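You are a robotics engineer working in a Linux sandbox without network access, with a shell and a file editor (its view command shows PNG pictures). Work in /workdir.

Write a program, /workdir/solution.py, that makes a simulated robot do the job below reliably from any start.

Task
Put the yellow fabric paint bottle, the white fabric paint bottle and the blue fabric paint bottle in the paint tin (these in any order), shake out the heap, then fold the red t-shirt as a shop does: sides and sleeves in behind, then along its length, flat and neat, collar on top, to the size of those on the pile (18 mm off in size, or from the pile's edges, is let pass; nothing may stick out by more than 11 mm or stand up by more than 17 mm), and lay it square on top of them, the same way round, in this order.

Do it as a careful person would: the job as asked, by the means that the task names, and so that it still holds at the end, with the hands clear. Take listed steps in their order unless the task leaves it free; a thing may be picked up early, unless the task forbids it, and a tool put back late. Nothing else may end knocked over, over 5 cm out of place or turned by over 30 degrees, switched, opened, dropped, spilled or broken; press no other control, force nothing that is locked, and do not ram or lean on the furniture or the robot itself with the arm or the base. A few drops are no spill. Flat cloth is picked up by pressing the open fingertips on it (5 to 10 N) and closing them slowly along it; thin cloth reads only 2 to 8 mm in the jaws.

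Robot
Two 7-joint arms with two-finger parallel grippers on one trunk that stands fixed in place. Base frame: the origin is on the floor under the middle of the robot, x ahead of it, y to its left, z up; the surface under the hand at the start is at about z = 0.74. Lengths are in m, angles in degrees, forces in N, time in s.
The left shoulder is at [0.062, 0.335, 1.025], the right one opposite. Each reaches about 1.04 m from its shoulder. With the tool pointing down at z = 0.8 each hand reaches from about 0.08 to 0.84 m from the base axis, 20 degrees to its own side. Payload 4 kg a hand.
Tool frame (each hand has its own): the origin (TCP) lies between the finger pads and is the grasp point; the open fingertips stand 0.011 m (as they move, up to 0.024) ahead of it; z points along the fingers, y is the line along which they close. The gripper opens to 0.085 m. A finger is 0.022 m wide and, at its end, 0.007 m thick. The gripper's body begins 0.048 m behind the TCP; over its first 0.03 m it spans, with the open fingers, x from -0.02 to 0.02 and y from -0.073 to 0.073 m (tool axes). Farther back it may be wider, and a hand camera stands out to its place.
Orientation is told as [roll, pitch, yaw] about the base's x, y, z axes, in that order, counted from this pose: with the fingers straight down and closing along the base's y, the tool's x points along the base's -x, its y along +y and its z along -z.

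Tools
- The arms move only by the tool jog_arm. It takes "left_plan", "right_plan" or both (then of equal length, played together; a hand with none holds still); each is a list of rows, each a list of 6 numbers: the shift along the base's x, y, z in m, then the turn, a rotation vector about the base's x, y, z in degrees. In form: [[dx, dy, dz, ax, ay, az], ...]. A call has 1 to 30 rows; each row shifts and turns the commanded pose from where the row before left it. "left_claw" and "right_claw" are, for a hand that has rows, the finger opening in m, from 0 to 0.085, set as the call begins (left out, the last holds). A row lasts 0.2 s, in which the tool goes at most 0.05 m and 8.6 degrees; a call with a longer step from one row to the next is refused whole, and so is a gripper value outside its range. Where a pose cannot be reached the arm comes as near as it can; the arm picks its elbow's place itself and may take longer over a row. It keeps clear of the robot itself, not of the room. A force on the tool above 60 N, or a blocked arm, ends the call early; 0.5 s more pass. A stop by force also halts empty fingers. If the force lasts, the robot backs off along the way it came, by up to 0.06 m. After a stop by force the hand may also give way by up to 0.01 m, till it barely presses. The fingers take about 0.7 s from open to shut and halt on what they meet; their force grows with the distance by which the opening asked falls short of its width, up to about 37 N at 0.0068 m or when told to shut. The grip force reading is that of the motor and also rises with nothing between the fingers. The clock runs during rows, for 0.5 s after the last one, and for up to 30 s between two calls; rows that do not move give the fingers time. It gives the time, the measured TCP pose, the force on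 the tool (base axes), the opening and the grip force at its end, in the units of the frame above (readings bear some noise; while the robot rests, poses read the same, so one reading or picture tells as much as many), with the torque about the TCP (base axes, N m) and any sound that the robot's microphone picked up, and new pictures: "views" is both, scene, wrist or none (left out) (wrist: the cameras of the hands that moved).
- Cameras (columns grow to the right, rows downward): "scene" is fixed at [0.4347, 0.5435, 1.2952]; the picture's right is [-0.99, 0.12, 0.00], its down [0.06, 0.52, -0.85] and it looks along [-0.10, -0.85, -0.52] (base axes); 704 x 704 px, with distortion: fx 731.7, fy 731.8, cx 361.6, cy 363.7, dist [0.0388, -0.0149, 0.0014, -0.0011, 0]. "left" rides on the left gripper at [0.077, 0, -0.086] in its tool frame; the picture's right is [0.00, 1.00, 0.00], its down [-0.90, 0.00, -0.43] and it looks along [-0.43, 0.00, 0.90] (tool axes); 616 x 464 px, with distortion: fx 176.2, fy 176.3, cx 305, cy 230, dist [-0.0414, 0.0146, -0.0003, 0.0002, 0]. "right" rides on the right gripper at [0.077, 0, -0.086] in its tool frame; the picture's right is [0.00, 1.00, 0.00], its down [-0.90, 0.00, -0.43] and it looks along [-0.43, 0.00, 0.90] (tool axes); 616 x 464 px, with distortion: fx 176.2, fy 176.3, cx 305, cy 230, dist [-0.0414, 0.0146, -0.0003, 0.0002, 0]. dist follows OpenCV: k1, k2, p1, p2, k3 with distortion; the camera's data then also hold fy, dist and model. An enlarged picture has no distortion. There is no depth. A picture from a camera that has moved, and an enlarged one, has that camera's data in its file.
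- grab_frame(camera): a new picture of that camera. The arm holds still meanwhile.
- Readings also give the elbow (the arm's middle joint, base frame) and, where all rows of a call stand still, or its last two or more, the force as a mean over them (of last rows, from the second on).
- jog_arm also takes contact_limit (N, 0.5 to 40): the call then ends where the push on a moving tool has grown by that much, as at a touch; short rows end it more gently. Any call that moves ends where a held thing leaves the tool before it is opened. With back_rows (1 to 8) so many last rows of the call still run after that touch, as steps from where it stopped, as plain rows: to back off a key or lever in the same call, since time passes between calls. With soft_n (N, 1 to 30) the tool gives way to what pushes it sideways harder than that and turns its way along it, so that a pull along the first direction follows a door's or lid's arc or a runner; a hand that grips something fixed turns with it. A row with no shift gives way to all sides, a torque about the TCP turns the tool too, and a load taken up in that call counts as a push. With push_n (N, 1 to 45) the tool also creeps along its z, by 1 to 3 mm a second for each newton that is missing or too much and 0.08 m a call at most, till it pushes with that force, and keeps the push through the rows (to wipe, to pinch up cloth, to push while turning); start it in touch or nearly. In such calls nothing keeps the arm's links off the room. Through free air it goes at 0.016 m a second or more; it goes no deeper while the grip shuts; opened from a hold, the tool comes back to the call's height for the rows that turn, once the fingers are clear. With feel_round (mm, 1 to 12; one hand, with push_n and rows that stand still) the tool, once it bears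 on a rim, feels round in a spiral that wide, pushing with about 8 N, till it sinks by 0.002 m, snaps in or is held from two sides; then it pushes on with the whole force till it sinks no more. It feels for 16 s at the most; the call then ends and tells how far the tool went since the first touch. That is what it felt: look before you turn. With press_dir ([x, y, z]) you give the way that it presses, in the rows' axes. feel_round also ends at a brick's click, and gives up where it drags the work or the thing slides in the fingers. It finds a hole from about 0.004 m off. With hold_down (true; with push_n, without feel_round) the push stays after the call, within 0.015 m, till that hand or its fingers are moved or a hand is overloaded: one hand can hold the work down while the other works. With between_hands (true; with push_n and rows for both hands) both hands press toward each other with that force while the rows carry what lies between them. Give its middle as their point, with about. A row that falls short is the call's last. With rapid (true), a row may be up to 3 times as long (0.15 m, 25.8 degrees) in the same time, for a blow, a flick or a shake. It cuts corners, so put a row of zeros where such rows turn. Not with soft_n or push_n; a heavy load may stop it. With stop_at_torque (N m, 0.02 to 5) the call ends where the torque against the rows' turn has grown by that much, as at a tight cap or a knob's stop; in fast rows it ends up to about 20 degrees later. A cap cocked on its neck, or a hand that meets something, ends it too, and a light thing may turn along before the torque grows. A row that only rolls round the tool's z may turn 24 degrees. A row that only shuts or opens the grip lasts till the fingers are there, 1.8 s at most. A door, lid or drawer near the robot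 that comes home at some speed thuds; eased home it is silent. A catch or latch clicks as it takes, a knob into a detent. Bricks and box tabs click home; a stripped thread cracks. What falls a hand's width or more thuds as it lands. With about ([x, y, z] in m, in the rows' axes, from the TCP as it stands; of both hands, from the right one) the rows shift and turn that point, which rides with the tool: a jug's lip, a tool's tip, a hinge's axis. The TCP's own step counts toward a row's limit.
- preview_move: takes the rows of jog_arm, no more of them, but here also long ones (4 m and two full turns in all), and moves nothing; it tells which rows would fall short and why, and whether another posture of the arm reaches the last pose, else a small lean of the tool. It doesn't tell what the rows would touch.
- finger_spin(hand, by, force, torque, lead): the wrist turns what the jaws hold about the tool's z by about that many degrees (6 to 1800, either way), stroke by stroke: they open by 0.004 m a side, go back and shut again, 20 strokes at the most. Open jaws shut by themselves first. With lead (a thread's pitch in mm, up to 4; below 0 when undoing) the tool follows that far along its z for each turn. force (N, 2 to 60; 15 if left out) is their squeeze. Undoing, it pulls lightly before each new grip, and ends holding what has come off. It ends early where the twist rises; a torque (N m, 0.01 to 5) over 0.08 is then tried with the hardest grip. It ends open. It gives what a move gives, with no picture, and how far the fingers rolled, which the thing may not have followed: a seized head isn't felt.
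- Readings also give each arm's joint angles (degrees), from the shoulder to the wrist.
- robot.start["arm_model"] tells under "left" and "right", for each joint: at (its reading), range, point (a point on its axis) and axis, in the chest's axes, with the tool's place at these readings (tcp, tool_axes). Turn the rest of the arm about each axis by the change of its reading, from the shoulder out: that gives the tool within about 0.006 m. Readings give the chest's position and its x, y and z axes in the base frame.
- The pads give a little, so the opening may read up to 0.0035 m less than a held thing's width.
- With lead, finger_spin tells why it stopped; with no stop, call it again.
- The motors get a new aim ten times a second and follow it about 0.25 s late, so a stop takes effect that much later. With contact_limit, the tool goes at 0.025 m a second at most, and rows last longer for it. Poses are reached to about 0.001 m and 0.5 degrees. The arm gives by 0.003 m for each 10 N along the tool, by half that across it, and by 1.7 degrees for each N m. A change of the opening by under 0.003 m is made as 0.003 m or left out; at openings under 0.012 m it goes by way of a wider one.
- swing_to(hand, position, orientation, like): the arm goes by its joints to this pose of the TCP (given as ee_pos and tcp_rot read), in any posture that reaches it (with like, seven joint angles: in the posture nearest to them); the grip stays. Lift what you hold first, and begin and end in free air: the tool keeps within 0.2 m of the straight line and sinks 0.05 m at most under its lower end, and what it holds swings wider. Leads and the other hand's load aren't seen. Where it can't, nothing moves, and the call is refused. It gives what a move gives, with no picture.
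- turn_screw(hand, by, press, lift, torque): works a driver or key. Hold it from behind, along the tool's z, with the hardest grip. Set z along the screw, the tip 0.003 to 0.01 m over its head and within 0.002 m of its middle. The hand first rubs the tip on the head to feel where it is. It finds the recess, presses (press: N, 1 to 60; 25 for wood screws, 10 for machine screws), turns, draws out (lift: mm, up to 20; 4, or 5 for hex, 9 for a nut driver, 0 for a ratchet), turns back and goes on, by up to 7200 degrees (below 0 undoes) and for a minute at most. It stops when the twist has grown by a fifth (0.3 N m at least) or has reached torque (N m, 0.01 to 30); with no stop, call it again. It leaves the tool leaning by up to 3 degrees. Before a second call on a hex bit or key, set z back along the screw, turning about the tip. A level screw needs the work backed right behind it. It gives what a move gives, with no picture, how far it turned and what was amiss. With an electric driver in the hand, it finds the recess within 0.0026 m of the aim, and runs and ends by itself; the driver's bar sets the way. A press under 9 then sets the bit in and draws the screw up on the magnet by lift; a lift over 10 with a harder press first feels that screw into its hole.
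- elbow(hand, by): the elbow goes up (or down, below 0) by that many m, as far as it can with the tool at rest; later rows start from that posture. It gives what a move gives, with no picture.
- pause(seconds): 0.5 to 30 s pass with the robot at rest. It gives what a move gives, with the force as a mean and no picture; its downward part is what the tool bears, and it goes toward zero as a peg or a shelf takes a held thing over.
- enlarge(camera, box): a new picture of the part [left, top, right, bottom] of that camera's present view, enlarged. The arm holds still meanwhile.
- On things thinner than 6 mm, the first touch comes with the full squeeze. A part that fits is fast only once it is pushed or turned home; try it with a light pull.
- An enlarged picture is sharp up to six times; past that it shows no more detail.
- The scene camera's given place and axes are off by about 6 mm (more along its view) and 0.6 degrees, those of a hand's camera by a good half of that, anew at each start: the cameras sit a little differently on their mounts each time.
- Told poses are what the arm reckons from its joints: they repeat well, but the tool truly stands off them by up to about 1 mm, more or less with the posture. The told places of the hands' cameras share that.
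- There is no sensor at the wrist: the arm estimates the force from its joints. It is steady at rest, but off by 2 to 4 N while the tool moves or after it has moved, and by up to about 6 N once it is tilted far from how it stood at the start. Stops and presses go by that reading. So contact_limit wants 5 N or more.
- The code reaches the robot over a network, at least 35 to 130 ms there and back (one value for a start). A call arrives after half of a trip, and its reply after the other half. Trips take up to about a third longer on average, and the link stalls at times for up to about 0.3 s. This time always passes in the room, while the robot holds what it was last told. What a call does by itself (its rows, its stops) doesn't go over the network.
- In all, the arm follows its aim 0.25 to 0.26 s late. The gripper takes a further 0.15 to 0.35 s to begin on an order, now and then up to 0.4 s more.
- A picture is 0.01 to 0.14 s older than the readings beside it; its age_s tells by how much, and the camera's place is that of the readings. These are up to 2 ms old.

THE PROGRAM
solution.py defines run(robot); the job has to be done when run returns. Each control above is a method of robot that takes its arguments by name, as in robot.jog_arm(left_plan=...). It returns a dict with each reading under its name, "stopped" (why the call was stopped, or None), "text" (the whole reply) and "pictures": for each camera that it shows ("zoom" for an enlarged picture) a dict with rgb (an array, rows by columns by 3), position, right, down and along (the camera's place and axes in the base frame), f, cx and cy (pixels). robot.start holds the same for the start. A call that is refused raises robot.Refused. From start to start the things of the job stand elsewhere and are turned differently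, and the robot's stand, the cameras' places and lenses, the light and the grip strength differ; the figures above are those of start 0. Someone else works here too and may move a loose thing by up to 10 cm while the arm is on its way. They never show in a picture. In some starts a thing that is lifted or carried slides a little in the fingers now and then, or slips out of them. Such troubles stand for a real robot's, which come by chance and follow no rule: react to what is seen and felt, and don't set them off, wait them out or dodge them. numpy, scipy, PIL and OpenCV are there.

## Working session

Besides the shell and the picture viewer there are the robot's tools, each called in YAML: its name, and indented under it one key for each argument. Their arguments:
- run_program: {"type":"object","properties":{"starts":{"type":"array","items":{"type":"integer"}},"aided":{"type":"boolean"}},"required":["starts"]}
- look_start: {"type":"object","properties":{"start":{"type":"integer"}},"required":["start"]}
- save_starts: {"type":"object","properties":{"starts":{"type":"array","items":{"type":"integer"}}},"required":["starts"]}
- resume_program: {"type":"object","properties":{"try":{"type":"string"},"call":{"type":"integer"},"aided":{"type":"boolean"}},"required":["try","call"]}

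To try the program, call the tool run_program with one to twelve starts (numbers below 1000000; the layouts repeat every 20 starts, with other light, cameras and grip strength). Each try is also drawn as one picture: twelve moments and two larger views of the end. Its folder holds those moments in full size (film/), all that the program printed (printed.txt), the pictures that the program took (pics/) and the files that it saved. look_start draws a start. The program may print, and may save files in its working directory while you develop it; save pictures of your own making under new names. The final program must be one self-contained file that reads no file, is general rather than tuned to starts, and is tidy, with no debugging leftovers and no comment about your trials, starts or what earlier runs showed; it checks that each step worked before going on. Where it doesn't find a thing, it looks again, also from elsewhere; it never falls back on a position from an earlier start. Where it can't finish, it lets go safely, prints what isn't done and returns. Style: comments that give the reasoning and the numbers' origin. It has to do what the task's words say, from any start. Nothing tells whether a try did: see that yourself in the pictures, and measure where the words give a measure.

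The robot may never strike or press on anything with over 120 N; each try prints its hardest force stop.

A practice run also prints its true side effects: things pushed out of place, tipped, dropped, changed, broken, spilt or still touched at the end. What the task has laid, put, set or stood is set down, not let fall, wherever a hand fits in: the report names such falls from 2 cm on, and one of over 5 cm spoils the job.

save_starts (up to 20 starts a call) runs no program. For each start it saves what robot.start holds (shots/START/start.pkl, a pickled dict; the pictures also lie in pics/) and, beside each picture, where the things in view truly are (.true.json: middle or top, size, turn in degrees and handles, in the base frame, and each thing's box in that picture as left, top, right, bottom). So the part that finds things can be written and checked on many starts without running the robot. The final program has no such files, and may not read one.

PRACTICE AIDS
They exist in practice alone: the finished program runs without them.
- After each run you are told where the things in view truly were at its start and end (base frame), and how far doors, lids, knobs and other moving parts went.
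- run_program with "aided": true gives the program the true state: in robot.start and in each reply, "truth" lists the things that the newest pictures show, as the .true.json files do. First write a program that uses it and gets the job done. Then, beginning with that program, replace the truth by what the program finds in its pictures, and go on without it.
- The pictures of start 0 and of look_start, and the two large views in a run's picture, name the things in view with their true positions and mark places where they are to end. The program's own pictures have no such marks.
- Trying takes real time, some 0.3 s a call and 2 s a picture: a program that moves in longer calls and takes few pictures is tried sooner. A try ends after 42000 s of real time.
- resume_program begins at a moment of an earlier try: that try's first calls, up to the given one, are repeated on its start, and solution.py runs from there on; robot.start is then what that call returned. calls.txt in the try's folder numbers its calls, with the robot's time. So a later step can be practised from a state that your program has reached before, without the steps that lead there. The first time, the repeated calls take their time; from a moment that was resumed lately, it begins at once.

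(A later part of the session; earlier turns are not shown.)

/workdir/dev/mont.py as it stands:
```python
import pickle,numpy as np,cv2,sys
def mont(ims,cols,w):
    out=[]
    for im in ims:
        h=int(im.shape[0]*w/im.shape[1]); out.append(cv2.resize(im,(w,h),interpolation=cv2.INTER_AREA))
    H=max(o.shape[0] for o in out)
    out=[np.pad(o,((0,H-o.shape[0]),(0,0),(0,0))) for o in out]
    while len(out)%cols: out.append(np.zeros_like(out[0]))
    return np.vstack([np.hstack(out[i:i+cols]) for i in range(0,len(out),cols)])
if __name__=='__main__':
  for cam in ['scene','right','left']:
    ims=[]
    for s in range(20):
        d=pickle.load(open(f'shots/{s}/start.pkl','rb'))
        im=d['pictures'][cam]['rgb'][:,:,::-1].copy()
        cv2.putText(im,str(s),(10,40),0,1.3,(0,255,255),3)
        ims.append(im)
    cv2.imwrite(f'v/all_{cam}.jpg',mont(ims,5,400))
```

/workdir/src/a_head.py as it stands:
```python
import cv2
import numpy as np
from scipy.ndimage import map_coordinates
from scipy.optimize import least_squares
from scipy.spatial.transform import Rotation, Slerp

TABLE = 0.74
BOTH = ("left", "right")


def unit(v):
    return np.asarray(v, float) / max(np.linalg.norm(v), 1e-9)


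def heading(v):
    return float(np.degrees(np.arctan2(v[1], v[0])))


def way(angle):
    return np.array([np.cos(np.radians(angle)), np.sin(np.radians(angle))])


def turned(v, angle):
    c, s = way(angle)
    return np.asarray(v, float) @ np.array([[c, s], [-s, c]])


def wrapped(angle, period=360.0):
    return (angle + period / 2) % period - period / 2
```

```bash
cd /workdir; cat dev/st.py dev/tv.py dev/fit.py; ls runs/011_start0 runs/011_start0/pics | head -80
```

```text
"""st.py run starts : survey pictures (wide zooms from the right camera)"""
import sys,glob,json
for s in sys.argv[2:]:
    for f in sorted(glob.glob(f'runs/{sys.argv[1]}_start{s}/pics/*_zoom.json')):
        j=json.load(open(f))
        if j['f']<350 and j['position'][2]>1.2: print(f[:-4]+'png')
"""tv.py out cols width files... : rectified top views"""
import sys; sys.path.insert(0,'/workdir/dev')
from cam import *; from mont import mont
ims=[]
for f in sys.argv[4:]:
    im=topview(load(f),0.745,(0.2,1.0),(-0.75,0.15),0.9/int(sys.argv[3])); cv2.putText(im,f.split('/')[1][2:]+'/'+f.split('/')[-1][:-4],(30,35),0,0.6,(0,255,255),2); ims.append(im)
cv2.imwrite(sys.argv[1],mont(ims,int(sys.argv[2]),int(sys.argv[3])),[1,88])
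"""fit.py out cols pics... : draw the fitted pattern"""
import sys,time; sys.path.insert(0,'/workdir/dev')
from cam import load; from mont import mont
exec(''.join(open('/workdir/src/'+f).read() for f in('a_head.py','b_view.py','c_shape.py')))
ims=[]
for f in sys.argv[3:]:
    p=load(f); t=time.time(); v=top_view(p,0.745); s=Shirt(v).match(); L=s.lie
    print(f[5:].replace('pics/','')[:-9],'area %.3f fit %.2f'%(s.mask.sum()*CELL**2,s.fits.mean()),'%.1fs'%(time.time()-t),L.hem.round(3),round(L.axis,1),*[n+' %.1f/%.1f'%(s.shows(q),s.shows(q*[1,-1])) for n,q in(('hem',HEM),('cuff',CUFF),('sh',SHOULDER),('neck',NECK))])
    im=cv2.resize(v[:,:,::-1],None,fx=2,fy=2,interpolation=cv2.INTER_CUBIC)
    px=lambda q:tuple(int(x) for x in((q-ORIGIN)/CELL*2+0.5)[::-1])
    for q,ok in list(zip(EDGE,s.fits))[::2]: cv2.circle(im,px(L.place(q)),2,(0,255,255) if ok else (255,100,0),-1)
    im=np.ascontiguousarray(im[::-1,::-1][110:-50,170:-280]); cv2.putText(im,f[5:].replace('pics/','')[:-4]+' %.2f'%s.fits.mean(),(5,28),0,1,(0,255,255),2); ims.append(im)
cv2.imwrite(sys.argv[1],mont(ims,int(sys.argv[2]),min(830,1600//int(sys.argv[2]))),[1,88])
runs/011_start0:
calls.txt
film
film.png
log.txt
pics
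printed.txt
solution.py

runs/011_start0/pics:
000_left.json
000_left.png
000_right.json
000_right.png
000_scene.json
000_scene.png
006_zoom.json
006_zoom.png
009_zoom.json
009_zoom.png
011_zoom.json
011_zoom.png
013_zoom.json
013_zoom.png
016_zoom.json
016_zoom.png
018_zoom.json
018_zoom.png
040_zoom.json
040_zoom.png
051_zoom.json
051_zoom.png
052_right.json
052_right.png
055_right.json
055_right.png
061_zoom.json
061_zoom.png
064_right.json
064_right.png
066_right.json
066_right.png
069_right.json
069_right.png
075_zoom.json
075_zoom.png
076_left.json
076_left.png
078_left.json
078_left.png
082_scene.json
082_scene.png
084_left.json
084_left.png
084_right.json
084_right.png
089_zoom.json
089_zoom.png
090_right.json
090_right.png
093_right.json
093_right.png
098_zoom.json
098_zoom.png
100_right.json
100_right.png
103_right.json
103_right.png
105_right.json
105_right.png
110_zoom.json
110_zoom.png
111_left.json
111_left.png
114_left.json
114_left.png
117_scene.json
117_scene.png
119_left.json
119_left.png
```

```bash
cd /workdir; for s in 0 1 6 8 14 15; do python3 dev/st.py 011 $s | tail -n +4 > /tmp/l$s; echo $s $(cat /tmp/l$s | xargs -n1 basename); done; python3 dev/fit.py v/a.jpg 4 $(tail -n +2 /tmp/l0) $(tail -n +2 /tmp/l1) $(tail -n +2 /tmp/l6) >/dev/null; python3 dev/fit.py v/b.jpg 4 $(tail -n +2 /tmp/l8) $(tail -n +2 /tmp/l14)  $(tail -n +2 /tmp/l15 | head -8) > /dev/null
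```

```text
0 051_zoom.png 089_zoom.png 122_zoom.png 156_zoom.png
1 051_zoom.png 088_zoom.png 102_zoom.png 123_zoom.png 143_zoom.png 163_zoom.png
6 051_zoom.png 089_zoom.png 124_zoom.png 144_zoom.png 164_zoom.png
8 051_zoom.png 088_zoom.png 111_zoom.png 123_zoom.png 157_zoom.png
14 051_zoom.png 089_zoom.png 102_zoom.png 123_zoom.png 144_zoom.png 164_zoom.png
15 051_zoom.png 088_zoom.png 101_zoom.png 114_zoom.png 127_zoom.png 128_zoom.png 137_zoom.png 146_zoom.png 155_zoom.png 164_zoom.png 187_zoom.png
```

View /workdir/v/a.jpg

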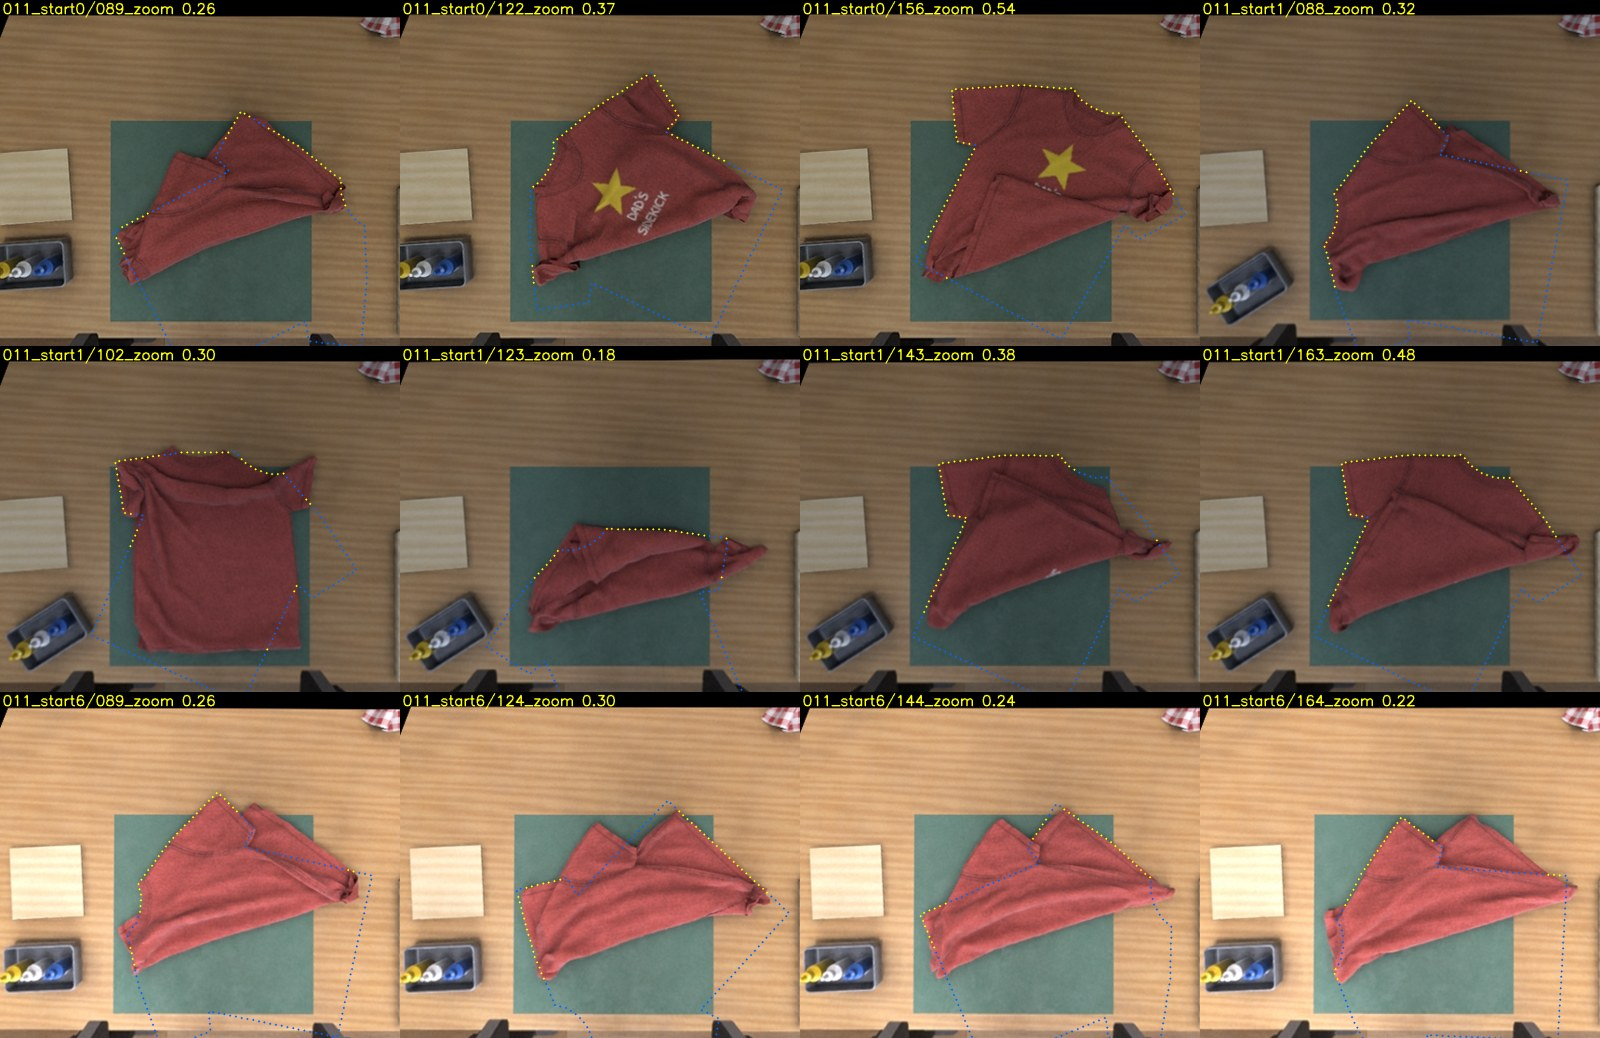

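View /workdir/v/b.jpg

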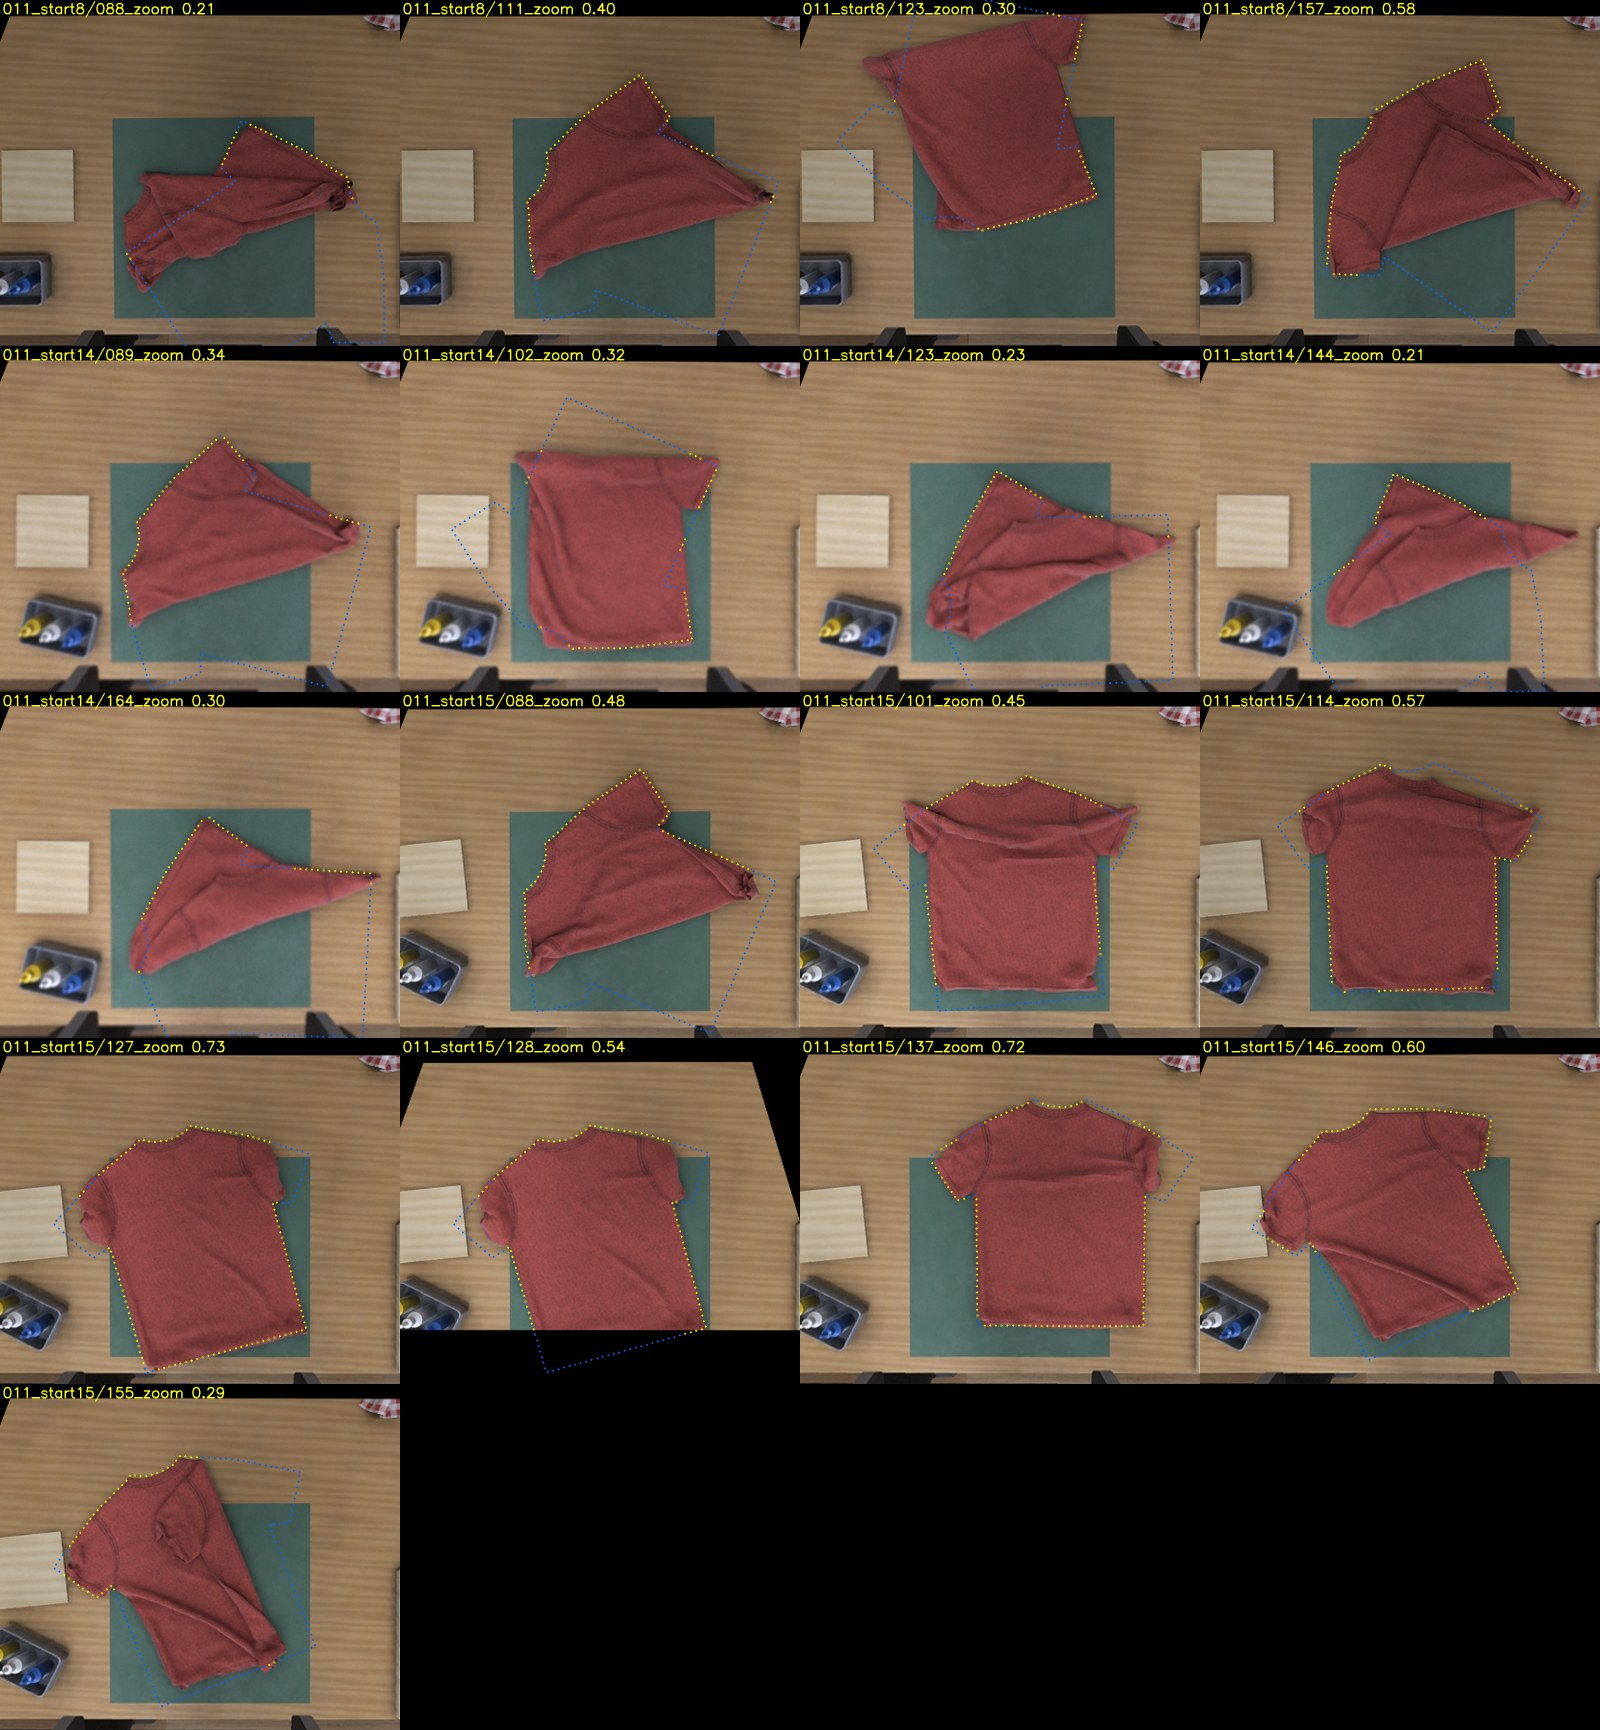

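```bash
cd /workdir; sed -n '/STRIP/,$p' runs/011_start15/log.txt | cut -c1-250 | head -70; ls runs/011_start15/pics | grep png | tail -40 | tr '\n' ' '; cat dev/crop.py dev/wr.py dev/m.py
```

```text
STRIP [ 0.30453838 -0.35954164] 16.543649256688127 [[0.131, 0.131, 0.107, 0.109, 0.107], [-0.137, -0.122, -0.118, -0.109, -0.103]]
neck 0.47055056574978893 hem 0.0026557113960395816 {'left': array([0.42969056, 0.08511118]), 'right': array([ 0.43625658, -0.08104189])}
137 jog_a t=277.5 real=4663 {'left_claw': 0.06, 'right_claw': 0.06}  | l [0.689, -0.145, 0.77] F[-0.2, 0.0, -0.4] w0.0603 | r [0.746, -0.317, 0.769] F[-1.1, 0.1, 2.5] w0.0603
138 jog_a t=278.7 real=4688 {'push_n': 7}  | l [0.691, -0.149, 0.765] F[-0.4, 1.3, 3.4] w0.0603 | r [0.746, -0.317, 0.765] F[0.3, -1.0, 1.1] w0.0603
      shirt [[0.373, -0.486, 0.745], [0.266, -0.236, 0.742], [0.628, -0.27, 0.772], [0.623, -0.248, 0.754]] [0.737, -0.235, 0.742] 0.58 0.776 
139 jog_a t=280.5 real=4738 {'push_n': 7, 'left_claw': 0, 'right_claw': 0}  | l [0.691, -0.152, 0.769] F[-1.2, 0.0, 7.7] w0.0032 | r [0.746, -0.317, 0.768] F[-0.1, -0.6, 7.1] w0.0024
      shirt [[0.401, -0.485, 0.746], [0.284, -0.231, 0.743], [0.653, -0.265, 0.773], [0.649, -0.242, 0.754]] [0.753, -0.226, 0.748] 0.57 0.776 
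140 jog_a t=283.5 real=4819   | l [0.408, -0.225, 0.903] F[-0.2, -0.3, 0.0] w0.0032 | r [0.455, -0.407, 0.908] F[0.7, -0.2, 0.6] w0.0024
      shirt [[0.407, -0.483, 0.746], [0.283, -0.233, 0.743], [0.397, -0.317, 0.791], [0.394, -0.38, 0.78]] [0.452, -0.311, 0.902] 0.33 0.926 
141 jog_a t=285.1 real=4871   | l [0.318, -0.252, 0.784] F[-1.7, -1.0, -0.1] w0.0032 | r [0.36, -0.437, 0.785] F[-0.5, -1.3, 1.3] w0.0024
      shirt [[0.397, -0.485, 0.744], [0.274, -0.241, 0.744], [0.379, -0.305, 0.745], [0.394, -0.387, 0.744]] [0.354, -0.341, 0.785] 0.31 0.805 
142 jog_a t=286.5 real=4911 {'left_claw': 0.03, 'right_claw': 0.03}  | l [0.317, -0.252, 0.784] F[0.5, -2.0, -0.4] w0.0304 | r [0.36, -0.437, 0.785] F[-0.7, -2.0, 0.8] w0.0304
      shirt [[0.401, -0.485, 0.742], [0.274, -0.241, 0.745], [0.38, -0.305, 0.745], [0.394, -0.387, 0.744]] [0.368, -0.336, 0.788] 0.31 0.811 
143 jog_a t=288.1 real=4961   | l [0.312, -0.24, 0.825] F[0.4, 1.1, -1.8] w0.0304 | r [0.355, -0.447, 0.828] F[1.5, 1.0, 1.5] w0.0304
      shirt [[0.403, -0.486, 0.742], [0.274, -0.241, 0.744], [0.379, -0.305, 0.745], [0.394, -0.387, 0.745]] [0.36, -0.335, 0.82] 0.32 0.846 
144 jog_a t=291.2 real=5013 {'left_claw': 0.085, 'right_claw': 0.085}  | l [0.5, 0.199, 1.024] F[-1.0, 0.6, -1.1] w0.0848 | r [0.477, -0.33, 1.174] F[0.3, 1.3, 2.0] w0.0853
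      shirt [[0.402, -0.486, 0.742], [0.274, -0.241, 0.744], [0.379, -0.305, 0.745], [0.394, -0.388, 0.744]] [0.303, -0.352, 0.742] 0.33 0.785 
145 swing t=294.6 real=5022   | r [0.477, -0.33, 1.174] F[0.7, -0.8, 0.6] w0.0853
reset [-38.8, 17.9, -57.1, 70.0, 16.3, 94.8, -14.4] [-0.3, 11.0, 0.0, 70.8, -0.1, 93.4, 0.3]
146 enlarge right
PACKET [ 0.41400509 -0.33074825] 18.82472801208496 [0.23529386 0.27487515]
147 grab_frame scene
148 jog_a t=298.8 real=5037 {'right_claw': 0.022}  | r [0.39, -0.738, 0.786] F[-0.8, 0.1, 0.9] w0.0224
149 jog_a t=300.0 real=5041 {'contact_limit': 8}  | r [0.391, -0.736, 0.771] F[1.0, 0.5, 1.7] w0.0224
150 jog_a t=301.4 real=5048 {'right_claw': 0}  | r [0.391, -0.736, 0.771] F[1.2, -0.3, 2.0] w0.0052
151 jog_a t=308.0 real=5105   | r [0.882, -0.459, 0.774] F[-0.9, -0.7, 8.1] w0.0056
152 jog_a t=310.2 real=5125   | r [0.751, -0.374, 0.778] F[1.1, -0.3, 9.8] w0.0
153 jog_a t=312.1 real=5135 {'right_claw': 0.022}  | r [0.751, -0.374, 0.778] F[1.2, 0.1, 1.1] w0.022
154 jog_a t=313.3 real=5140   | r [0.747, -0.378, 0.901] F[0.1, 0.1, 0.0] w0.022
155 jog_a t=317.5 real=5152 {'left_claw': 0.085, 'right_claw': 0.085}  | l [0.5, 0.201, 1.024] F[-0.4, 0.2, 0.1] w0.0848 | r [0.478, -0.33, 1.174] F[0.2, 0.7, 1.1] w0.0853
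156 swing t=320.4 real=5161   | r [0.478, -0.33, 1.174] F[1.6, -1.0, 0.0] w0.0853
reset [-33.4, 16.0, -48.1, 69.8, 13.3, 94.4, -11.4] [0.0, 10.9, 0.1, 71.0, 0.0, 93.0, 0.2]
157 enlarge right
pile [ 0.385 -0.87 ] 1.0 dock [ 0.71396906 -0.25037315] [0.389, -0.87, 0.747]
158 jog_a t=323.7 real=5190 {'left_claw': 0.05, 'right_claw': 0.05}  | l [0.467, -0.185, 0.773] F[0.1, -0.1, -0.6] w0.05 | r [0.542, -0.411, 0.772] F[1.4, -0.7, 2.4] w0.0504
      shirt [[0.402, -0.487, 0.742], [0.274, -0.241, 0.744], [0.379, -0.305, 0.745], [0.394, -0.388, 0.744]] [0.303, -0.352, 0.742] 0.33 0.782 
159 jog_a t=325.0 real=5235 {'push_n': 7}  | l [0.469, -0.188, 0.766] F[-2.7, 1.0, 2.9] w0.05 | r [0.542, -0.41, 0.768] F[-0.6, -2.0, 2.3] w0.0504
      shirt [[0.403, -0.487, 0.742], [0.274, -0.241, 0.744], [0.379, -0.305, 0.745], [0.394, -0.388, 0.744]] [0.303, -0.352, 0.742] 0.33 0.781 
160 jog_a t=327.9 real=5352 {'push_n': 7, 'left_claw': 0, 'right_claw': 0}  | l [0.469, -0.191, 0.768] F[-3.0, 0.5, 7.8] w0.0076 | r [0.542, -0.409, 0.767] F[0.1, -1.3, 5.6] w0.0043
      shirt [[0.416, -0.487, 0.742], [0.287, -0.233, 0.746], [0.391, -0.301, 0.746], [0.404, -0.386, 0.745]] [0.318, -0.351, 0.743] 0.31 0.779 
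161 jog_a t=332.9 real=5539   | l [0.471, -0.564, 0.836] F[0.0, -3.1, -1.8] w0.0071 | r [0.5, -0.81, 0.857] F[-2.5, 0.9, 1.0] w0.0043
      shirt [[0.377, -0.791, 0.742], [0.435, -0.513, 0.745], [0.473, -0.638, 0.745], [0.437, -0.709, 0.745]] [0.386, -0.625, 0.742] 0.21 0.862 
162 jog_a t=334.9 real=5605   | l [0.47, -0.61, 0.829] F[0.5, -6.2, -2.3] w0.0071 | r [0.492, -0.875, 0.848] F[1.5, 5.8, 2.9] w0.0043 left hand out of reach, approached as far as the arm can: row 3 (row 3: joint 4 at its end (1 is at the shoulder); s
      shirt [[0.37, -0.838, 0.742], [0.439, -0.566, 0.747], [0.475, -0.692, 0.745], [0.437, -0.761, 0.745]] [0.389, -0.676, 0.742] 0.22 0.852 
163 jog_a t=337.2 real=5655 {'left_claw': 0.035, 'right_claw': 0.035}  | l [0.47, -0.61, 0.829] F[0.6, -0.7, -1.9] w0.0351 | r [0.493, -0.875, 0.849] F[1.3, -0.3, 1.1] w0.0351
      shirt [[0.366, -0.847, 0.742], [0.448, -0.58, 0.747], [0.478, -0.707, 0.745], [0.435, -0.773, 0.745]] [0.392, -0.685, 0.742] 0.26 0.81 
164 jog_a t=339.3 real=5666   | l [0.458, -0.583, 0.851] F[0.3, -3.2, -2.2] w0.0351 | r [0.489, -0.877, 0.892] F[-0.1, -0.3, 0.3] w0.0351
      shirt [[0.366, -0.847, 0.742], [0.448, -0.58, 0.747], [0.478, -0.707, 0.745], [0.435, -0.773, 0.745]] [0.392, -0.685, 0.742] 0.26 0.811 
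165 jog_a t=343.6 real=5676 {'left_claw': 0.085, 'right_claw': 0.085}  | l [0.5, 0.199, 1.024] F[-1.0, -1.5, -1.2] w0.0853 | r [0.478, -0.33, 1.174] F[0.2, 0.6, 0.9] w0.0853
166 jog_a t=345.2 real=5680   | r [0.64, -0.24, 1.124] F[0.9, -0.2, 1.1] w0.0853
167 enlarge right
Traceback (most recent call last):
  File "solution.py", line 563, in run
    try: job(R)
         ~~~^^^
  File "solution.py", line 589, in job
    L=collar_over(A,R,sh); r=transfer(A,R,L,aside)
                             ~~~~~~~~^^^^^^^^^^^^^
  File "solution.py", line 559, in transfer
    judge('LAID'); return dock,da,judge
    ~~~~~^^^^^^^^
  File "solution.py", line 557, in judge
    g=R.T['folded green t-shirt']; G=Lie(g['centre'][:2],wrapped(g['yaw']-90,180)); q=G.spot(sh.outline); R.say(tag,G.hem,G.axis,q.min(0),q.max(0),R.T['folded blue t-shirt']['centre'],R.T['shirt tray']['centre'])
                                                                                                                                 ~~~~~^^^
ValueError: zero-size array to reduction operation minimum which has no identity

140_right.png 142_right.png 146_zoom.png 147_left.png 147_right.png 149_left.png 149_right.png 151_left.png 151_right.png 155_zoom.png 156_left.png 156_right.png 158_left.png 158_right.png 161_left.png 161_right.png 164_zoom.png 165_zoom.png 166_left.png 166_right.png 168_left.png 168_right.png 169_left.png 169_right.png 169_scene.png 171_left.png 171_right.png 175_zoom.png 176_scene.png 187_zoom.png 188_left.png 188_right.png 190_left.png 190_right.png 191_left.png 191_right.png 191_scene.png 193_left.png 193_right.png 197_zoom.png """crop.py out cols width file:x,y,half ... : rectified crops about a table point"""
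import sys; sys.path.insert(0,'/workdir/dev')
from cam import *; from mont import mont
ims=[]; W=int(sys.argv[3])
for a in sys.argv[4:]:
    f,b=a.split(':'); x,y,h,*z=map(float,b.split(','))
    im=topview(load(f),z[0] if z else 0.745,(x-h,x+h),(y-h,y+h),2*h/W); cv2.putText(im,f.split('/')[1][2:]+'/'+f.split('/')[-1][:-4],(30,35),0,0.6,(0,255,255),2); ims.append(im)
cv2.imwrite(sys.argv[1],mont(ims,int(sys.argv[2]),W),[1,88])
"""wr.py out cols width files: the fingertip part of wrist pictures, enlarged"""
import sys,cv2; sys.path.insert(0,'/workdir/dev')
from mont import mont
ims=[]
for f in sys.argv[4:]:
    im=cv2.imread(f)
    if 'scene' not in f: im=cv2.resize(im[120:400,130:480],None,fx=2,fy=2,interpolation=cv2.INTER_CUBIC)
    else: im=cv2.resize(im,(700,700))[70:630]
    cv2.putText(im,f[5:].replace('pics/','')[:-4],(5,24),0,0.8,(0,255,255),2); ims.append(im)
cv2.imwrite(sys.argv[1],mont(ims,int(sys.argv[2]),int(sys.argv[3])),[1,88])
import sys,cv2,numpy as np,os
sys.path.insert(0,os.path.dirname(__file__))
from mont import mont
out,cols,w=sys.argv[1],int(sys.argv[2]),int(sys.argv[3])
ims=[]
for f in sys.argv[4:]:
    im=cv2.imread(f); cv2.putText(im,'/'.join(f.split('/')[-3:]).replace('pics/','').replace('.png',''),(5,20),0,0.6,(0,255,255),2); ims.append(im)
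cv2.imwrite(out,mont(ims,cols,w),[1,88])
```

```bash
cd /workdir; P=runs/011_start15/pics; python3 dev/crop.py v/a.jpg 3 530 $P/127_zoom.png:0.52,-0.33,0.32 $P/164_zoom.png:0.52,-0.33,0.32 $P/175_zoom.png:0.42,-0.33,0.2,0.755 $P/187_zoom.png:0.6,-0.3,0.35; python3 dev/m.py v/b.jpg 3 530 $P/169_scene.png $P/176_scene.png $P/191_scene.png
```

```text
(no output)
```

View /workdir/v/a.jpg

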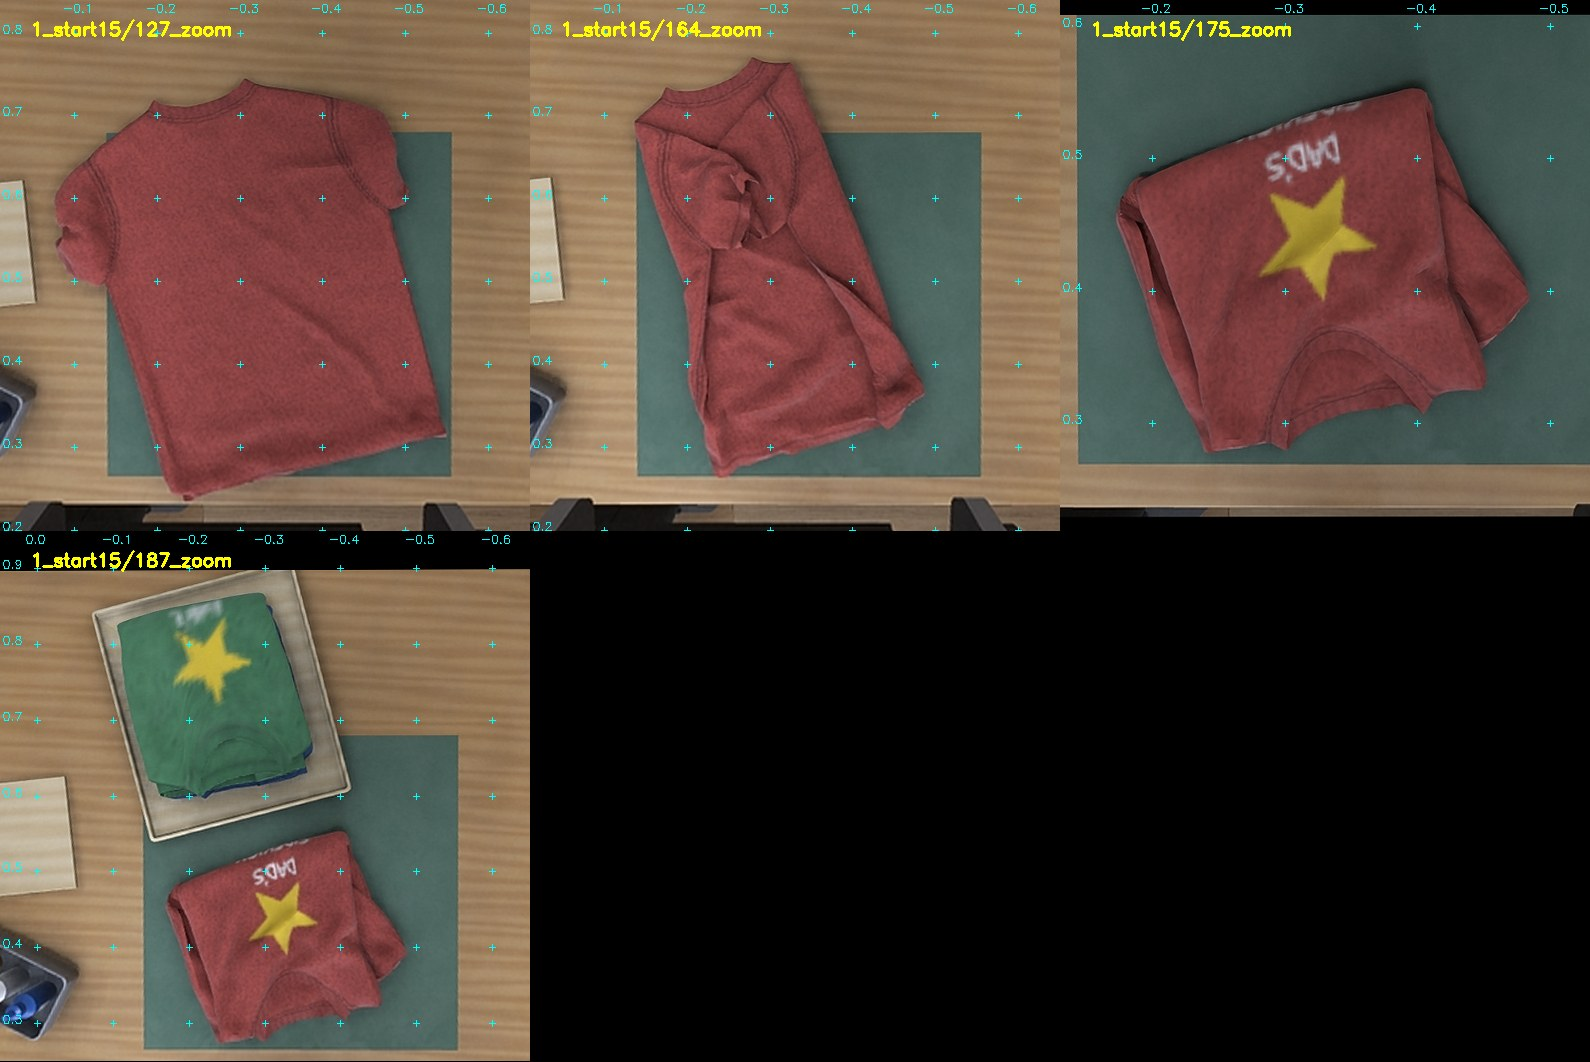

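View /workdir/v/b.jpg

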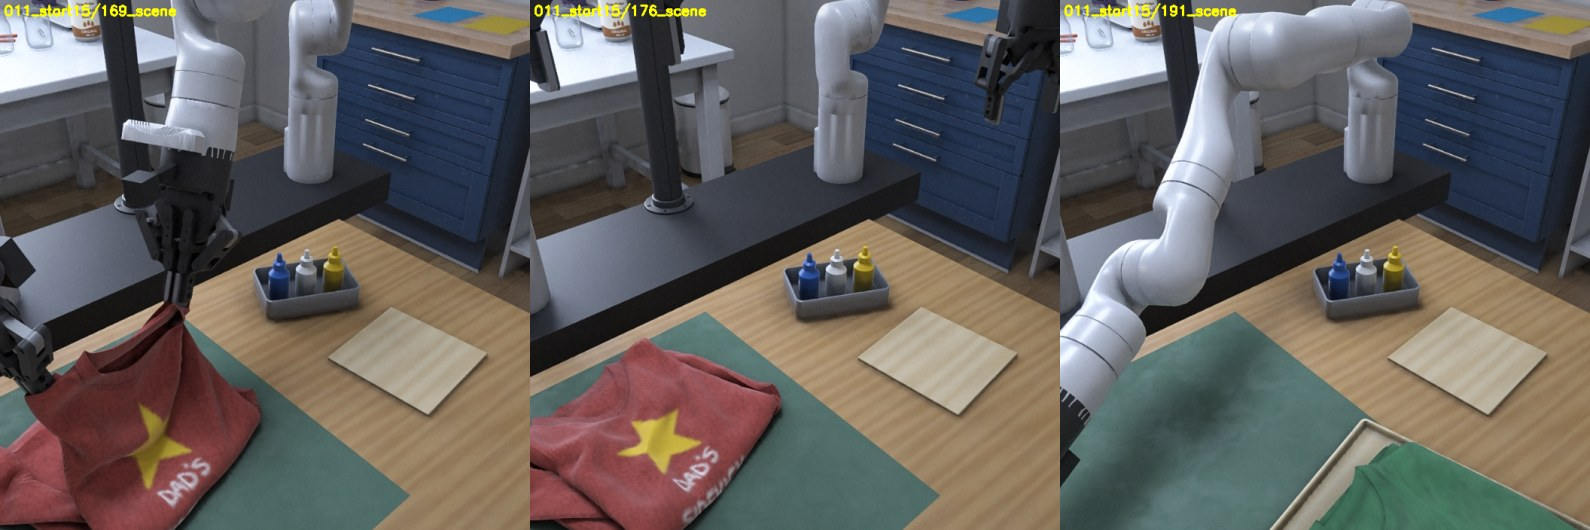

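```bash
cd /workdir; cat dev/cam.py | head -40; head -30 runs/011_start15/calls.txt | cut -c1-200; grep -n -B3 -E "STATE|SIDE|ROLLED|PACKET|HALF" runs/011_start15/log.txt | grep -E "shirt|STATE|SIDE|ROLLED|PACKET" | cut -c1-200; ls runs
```

```text
import numpy as np,cv2,pickle,json
def project(p,P):
    P=np.asarray(P,float)-np.asarray(p['position'])
    z=P@np.asarray(p['along']); zz=np.where(z>1e-3,z,1e-3)
    x=P@np.asarray(p['right'])/zz; y=P@np.asarray(p['down'])/zz
    d=p.get('dist')
    bad=z<=1e-3
    if d is not None and len(d):
        k1,k2,p1,p2,k3=d; r2=x*x+y*y; bad=bad|(r2>6)
        f=1+k1*r2+k2*r2*r2+k3*r2**3
        x,y=x*f+2*p1*x*y+p2*(r2+2*x*x),y*f+p1*(r2+2*y*y)+2*p2*x*y
    uv=np.stack([p['cx']+p['f']*x,p['cy']+p.get('fy',p['f'])*y],-1)
    uv[bad]=-1e4
    return uv
def topview(p,z=0.74,xr=(0.15,1.05),yr=(-1.1,0.35),res=0.0012,grid=True):
    xs=np.arange(xr[1],xr[0],-res); ys=np.arange(yr[1],yr[0],-res)
    X,Y=np.meshgrid(xs,ys,indexing='ij')
    uv=project(p,np.stack([X,Y,np.full_like(X,z)],-1)).astype(np.float32)
    im=cv2.remap(np.ascontiguousarray(p['rgb'][:,:,::-1]),uv[...,0],uv[...,1],cv2.INTER_CUBIC)
    if grid:
        for x in np.arange(np.ceil(xr[0]*10),xr[1]*10):
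            for y in np.arange(np.ceil(yr[0]*10),yr[1]*10):
                c=(int((yr[1]-y/10)/res),int((xr[1]-x/10)/res)); cv2.drawMarker(im,c,(255,255,0),0,6,1)
            cv2.putText(im,'%.1f'%(x/10),(2,int((xr[1]-x/10)/res)),0,0.4,(255,255,0),1)
        for y in np.arange(np.ceil(yr[0]*10),yr[1]*10):
            cv2.putText(im,'%.1f'%(y/10),(int((yr[1]-y/10)/res)-12,12),0,0.4,(255,255,0),1)
    return im
def load(path):
    p=json.load(open(path[:-4]+'.json')); p['rgb']=cv2.imread(path)[:,:,::-1].copy(); return p
1 7.9 s swing_to
2 15.7 s swing_to
3 18.0 s jog_arm
4 18.1 s enlarge
5 21.8 s jog_arm
6 21.8 s enlarge
7 24.2 s jog_arm
8 24.3 s enlarge
9 26.4 s jog_arm
10 26.5 s enlarge
11 28.5 s jog_arm
12 28.6 s enlarge
13 30.2 s jog_arm
14 30.3 s enlarge
15 34.3 s jog_arm
16 35.9 s jog_arm
17 38.2 s jog_arm
18 40.2 s jog_arm
19 41.2 s jog_arm
20 42.9 s jog_arm
21 44.6 s jog_arm
22 46.6 s jog_arm
23 47.8 s jog_arm
24 48.9 s jog_arm
25 51.0 s jog_arm
26 53.1 s jog_arm
27 55.5 s jog_arm
28 56.6 s jog_arm
29 57.8 s jog_arm
30 61.6 s jog_arm
42:STATE area 0.028 fit 0.13 [ 0.177 -0.167] -6.3 hem 0.0/0.0 cuff 0.0/0.5 sh 0.0/0.7 neck 0.0/0.0 False [0, 0]
99:STATE area 0.105 fit 0.48 [ 0.377 -0.623] 66.6 hem 0.0/0.1 cuff 0.0/0.9 sh 0.9/1.0 neck 1.0/1.0 False [0, 0]
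118-      shirt [[0.311, -0.525, 0.742], [0.329, -0.197, 0.751], [0.682, -0.149, 0.747], [0.688, -0.605, 0.752]] [0.732, -0.331, 0.742] 0.85 0.783 
121:STATE area 0.154 fit 0.45 [ 0.281 -0.37 ] 5.3 hem 0.1/0.0 cuff 0.0/0.0 sh 0.6/1.0 neck 1.0/1.0 False [0, 0]
140-      shirt [[0.306, -0.525, 0.745], [0.328, -0.193, 0.751], [0.684, -0.145, 0.741], [0.682, -0.61, 0.76]] [0.746, -0.353, 0.742] 0.89 0.769 
143:STATE area 0.163 fit 0.57 [ 0.31  -0.356] 1.7 hem 0.5/0.5 cuff 0.1/0.5 sh 0.7/0.0 neck 0.2/0.2 False [0, 0]
162-      shirt [[0.324, -0.545, 0.747], [0.239, -0.236, 0.742], [0.569, -0.112, 0.741], [0.635, -0.461, 0.741]] [0.715, -0.257, 0.742] 0.89 0.771 
165:STATE area 0.164 fit 0.73 [ 0.278 -0.38 ] 15.4 hem 0.8/1.0 cuff 0.0/0.0 sh 0.8/1.0 neck 1.0/1.0 False [0, 0]
178-      shirt [[0.338, -0.624, 0.744], [0.333, -0.296, 0.742], [0.673, -0.216, 0.741], [0.662, -0.644, 0.741]] [0.779, -0.447, 0.742] 0.92 0.778 
181:ROLLED area 0.168 fit 0.72 [ 0.33  -0.451] -0.2 hem 0.8/1.0 cuff 0.7/0.0 sh 0.6/0.6 neck 0.8/0.8
193-      shirt [[0.409, -0.569, 0.745], [0.3, -0.292, 0.742], [0.557, -0.052, 0.752], [0.757, -0.506, 0.749]] [0.74, -0.224, 0.742] 0.89 0.768 
196:ROLLED area 0.162 fit 0.60 [ 0.332 -0.415] 25.1 hem 0.0/1.0 cuff 0.5/0.8 sh 0.2/1.0 neck 1.0/1.0
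211-      shirt [[0.382, -0.503, 0.749], [0.296, -0.29, 0.742], [0.554, -0.059, 0.753], [0.624, -0.25, 0.766]] [0.741, -0.24, 0.742] 0.66 0.776 
213:SIDE area 0.119 fit 0.29 [ 0.319 -0.402] 20.9 hem 0.0/0.0 cuff 0.4/0.0 sh 1.0/0.0 neck 1.0/1.0 edges [[0.127, 0.134, 0.15, 0.252, 0.21], [-0.114, -0.099, -0.099, -0.096, -0.096]]
226-      shirt [[0.373, -0.486, 0.745], [0.266, -0.236, 0.742], [0.629, -0.27, 0.772], [0.623, -0.248, 0.754]] [0.737, -0.235, 0.742] 0.58 0.776 
229:SIDE area 0.105 fit 0.26 [ 0.322 -0.404] 21.1 hem 0.6/0.0 cuff 0.0/0.0 sh 0.2/0.0 neck 0.8/0.8 edges [[0.177, 0.169, 0.138, 0.13, 0.123], [-0.092, -0.085, -0.087, -0.086, -0.087]]
251:PACKET [ 0.41400509 -0.33074825] 18.82472801208496 [0.23529386 0.27487515]
002_start1
003_start0
004_start0
004_start1
004_start11
004_start13
004_start14
004_start2
004_start3
004_start4
004_start5
004_start6
004_start7
004_start9
005_start0
005_start11
005_start2
005_start5
005_start7
005_start9
006_start0
006_start1
006_start2
006_start3
006_start4
006_start5
007_start0
007_start1
007_start2
007_start3
007_start4
007_start5
008_start0
008_start1
008_start2
008_start5
008_start6
008_start7
009_start6
010_start7
011_start0
011_start1
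011_start14
011_start15
011_start6
011_start8
```

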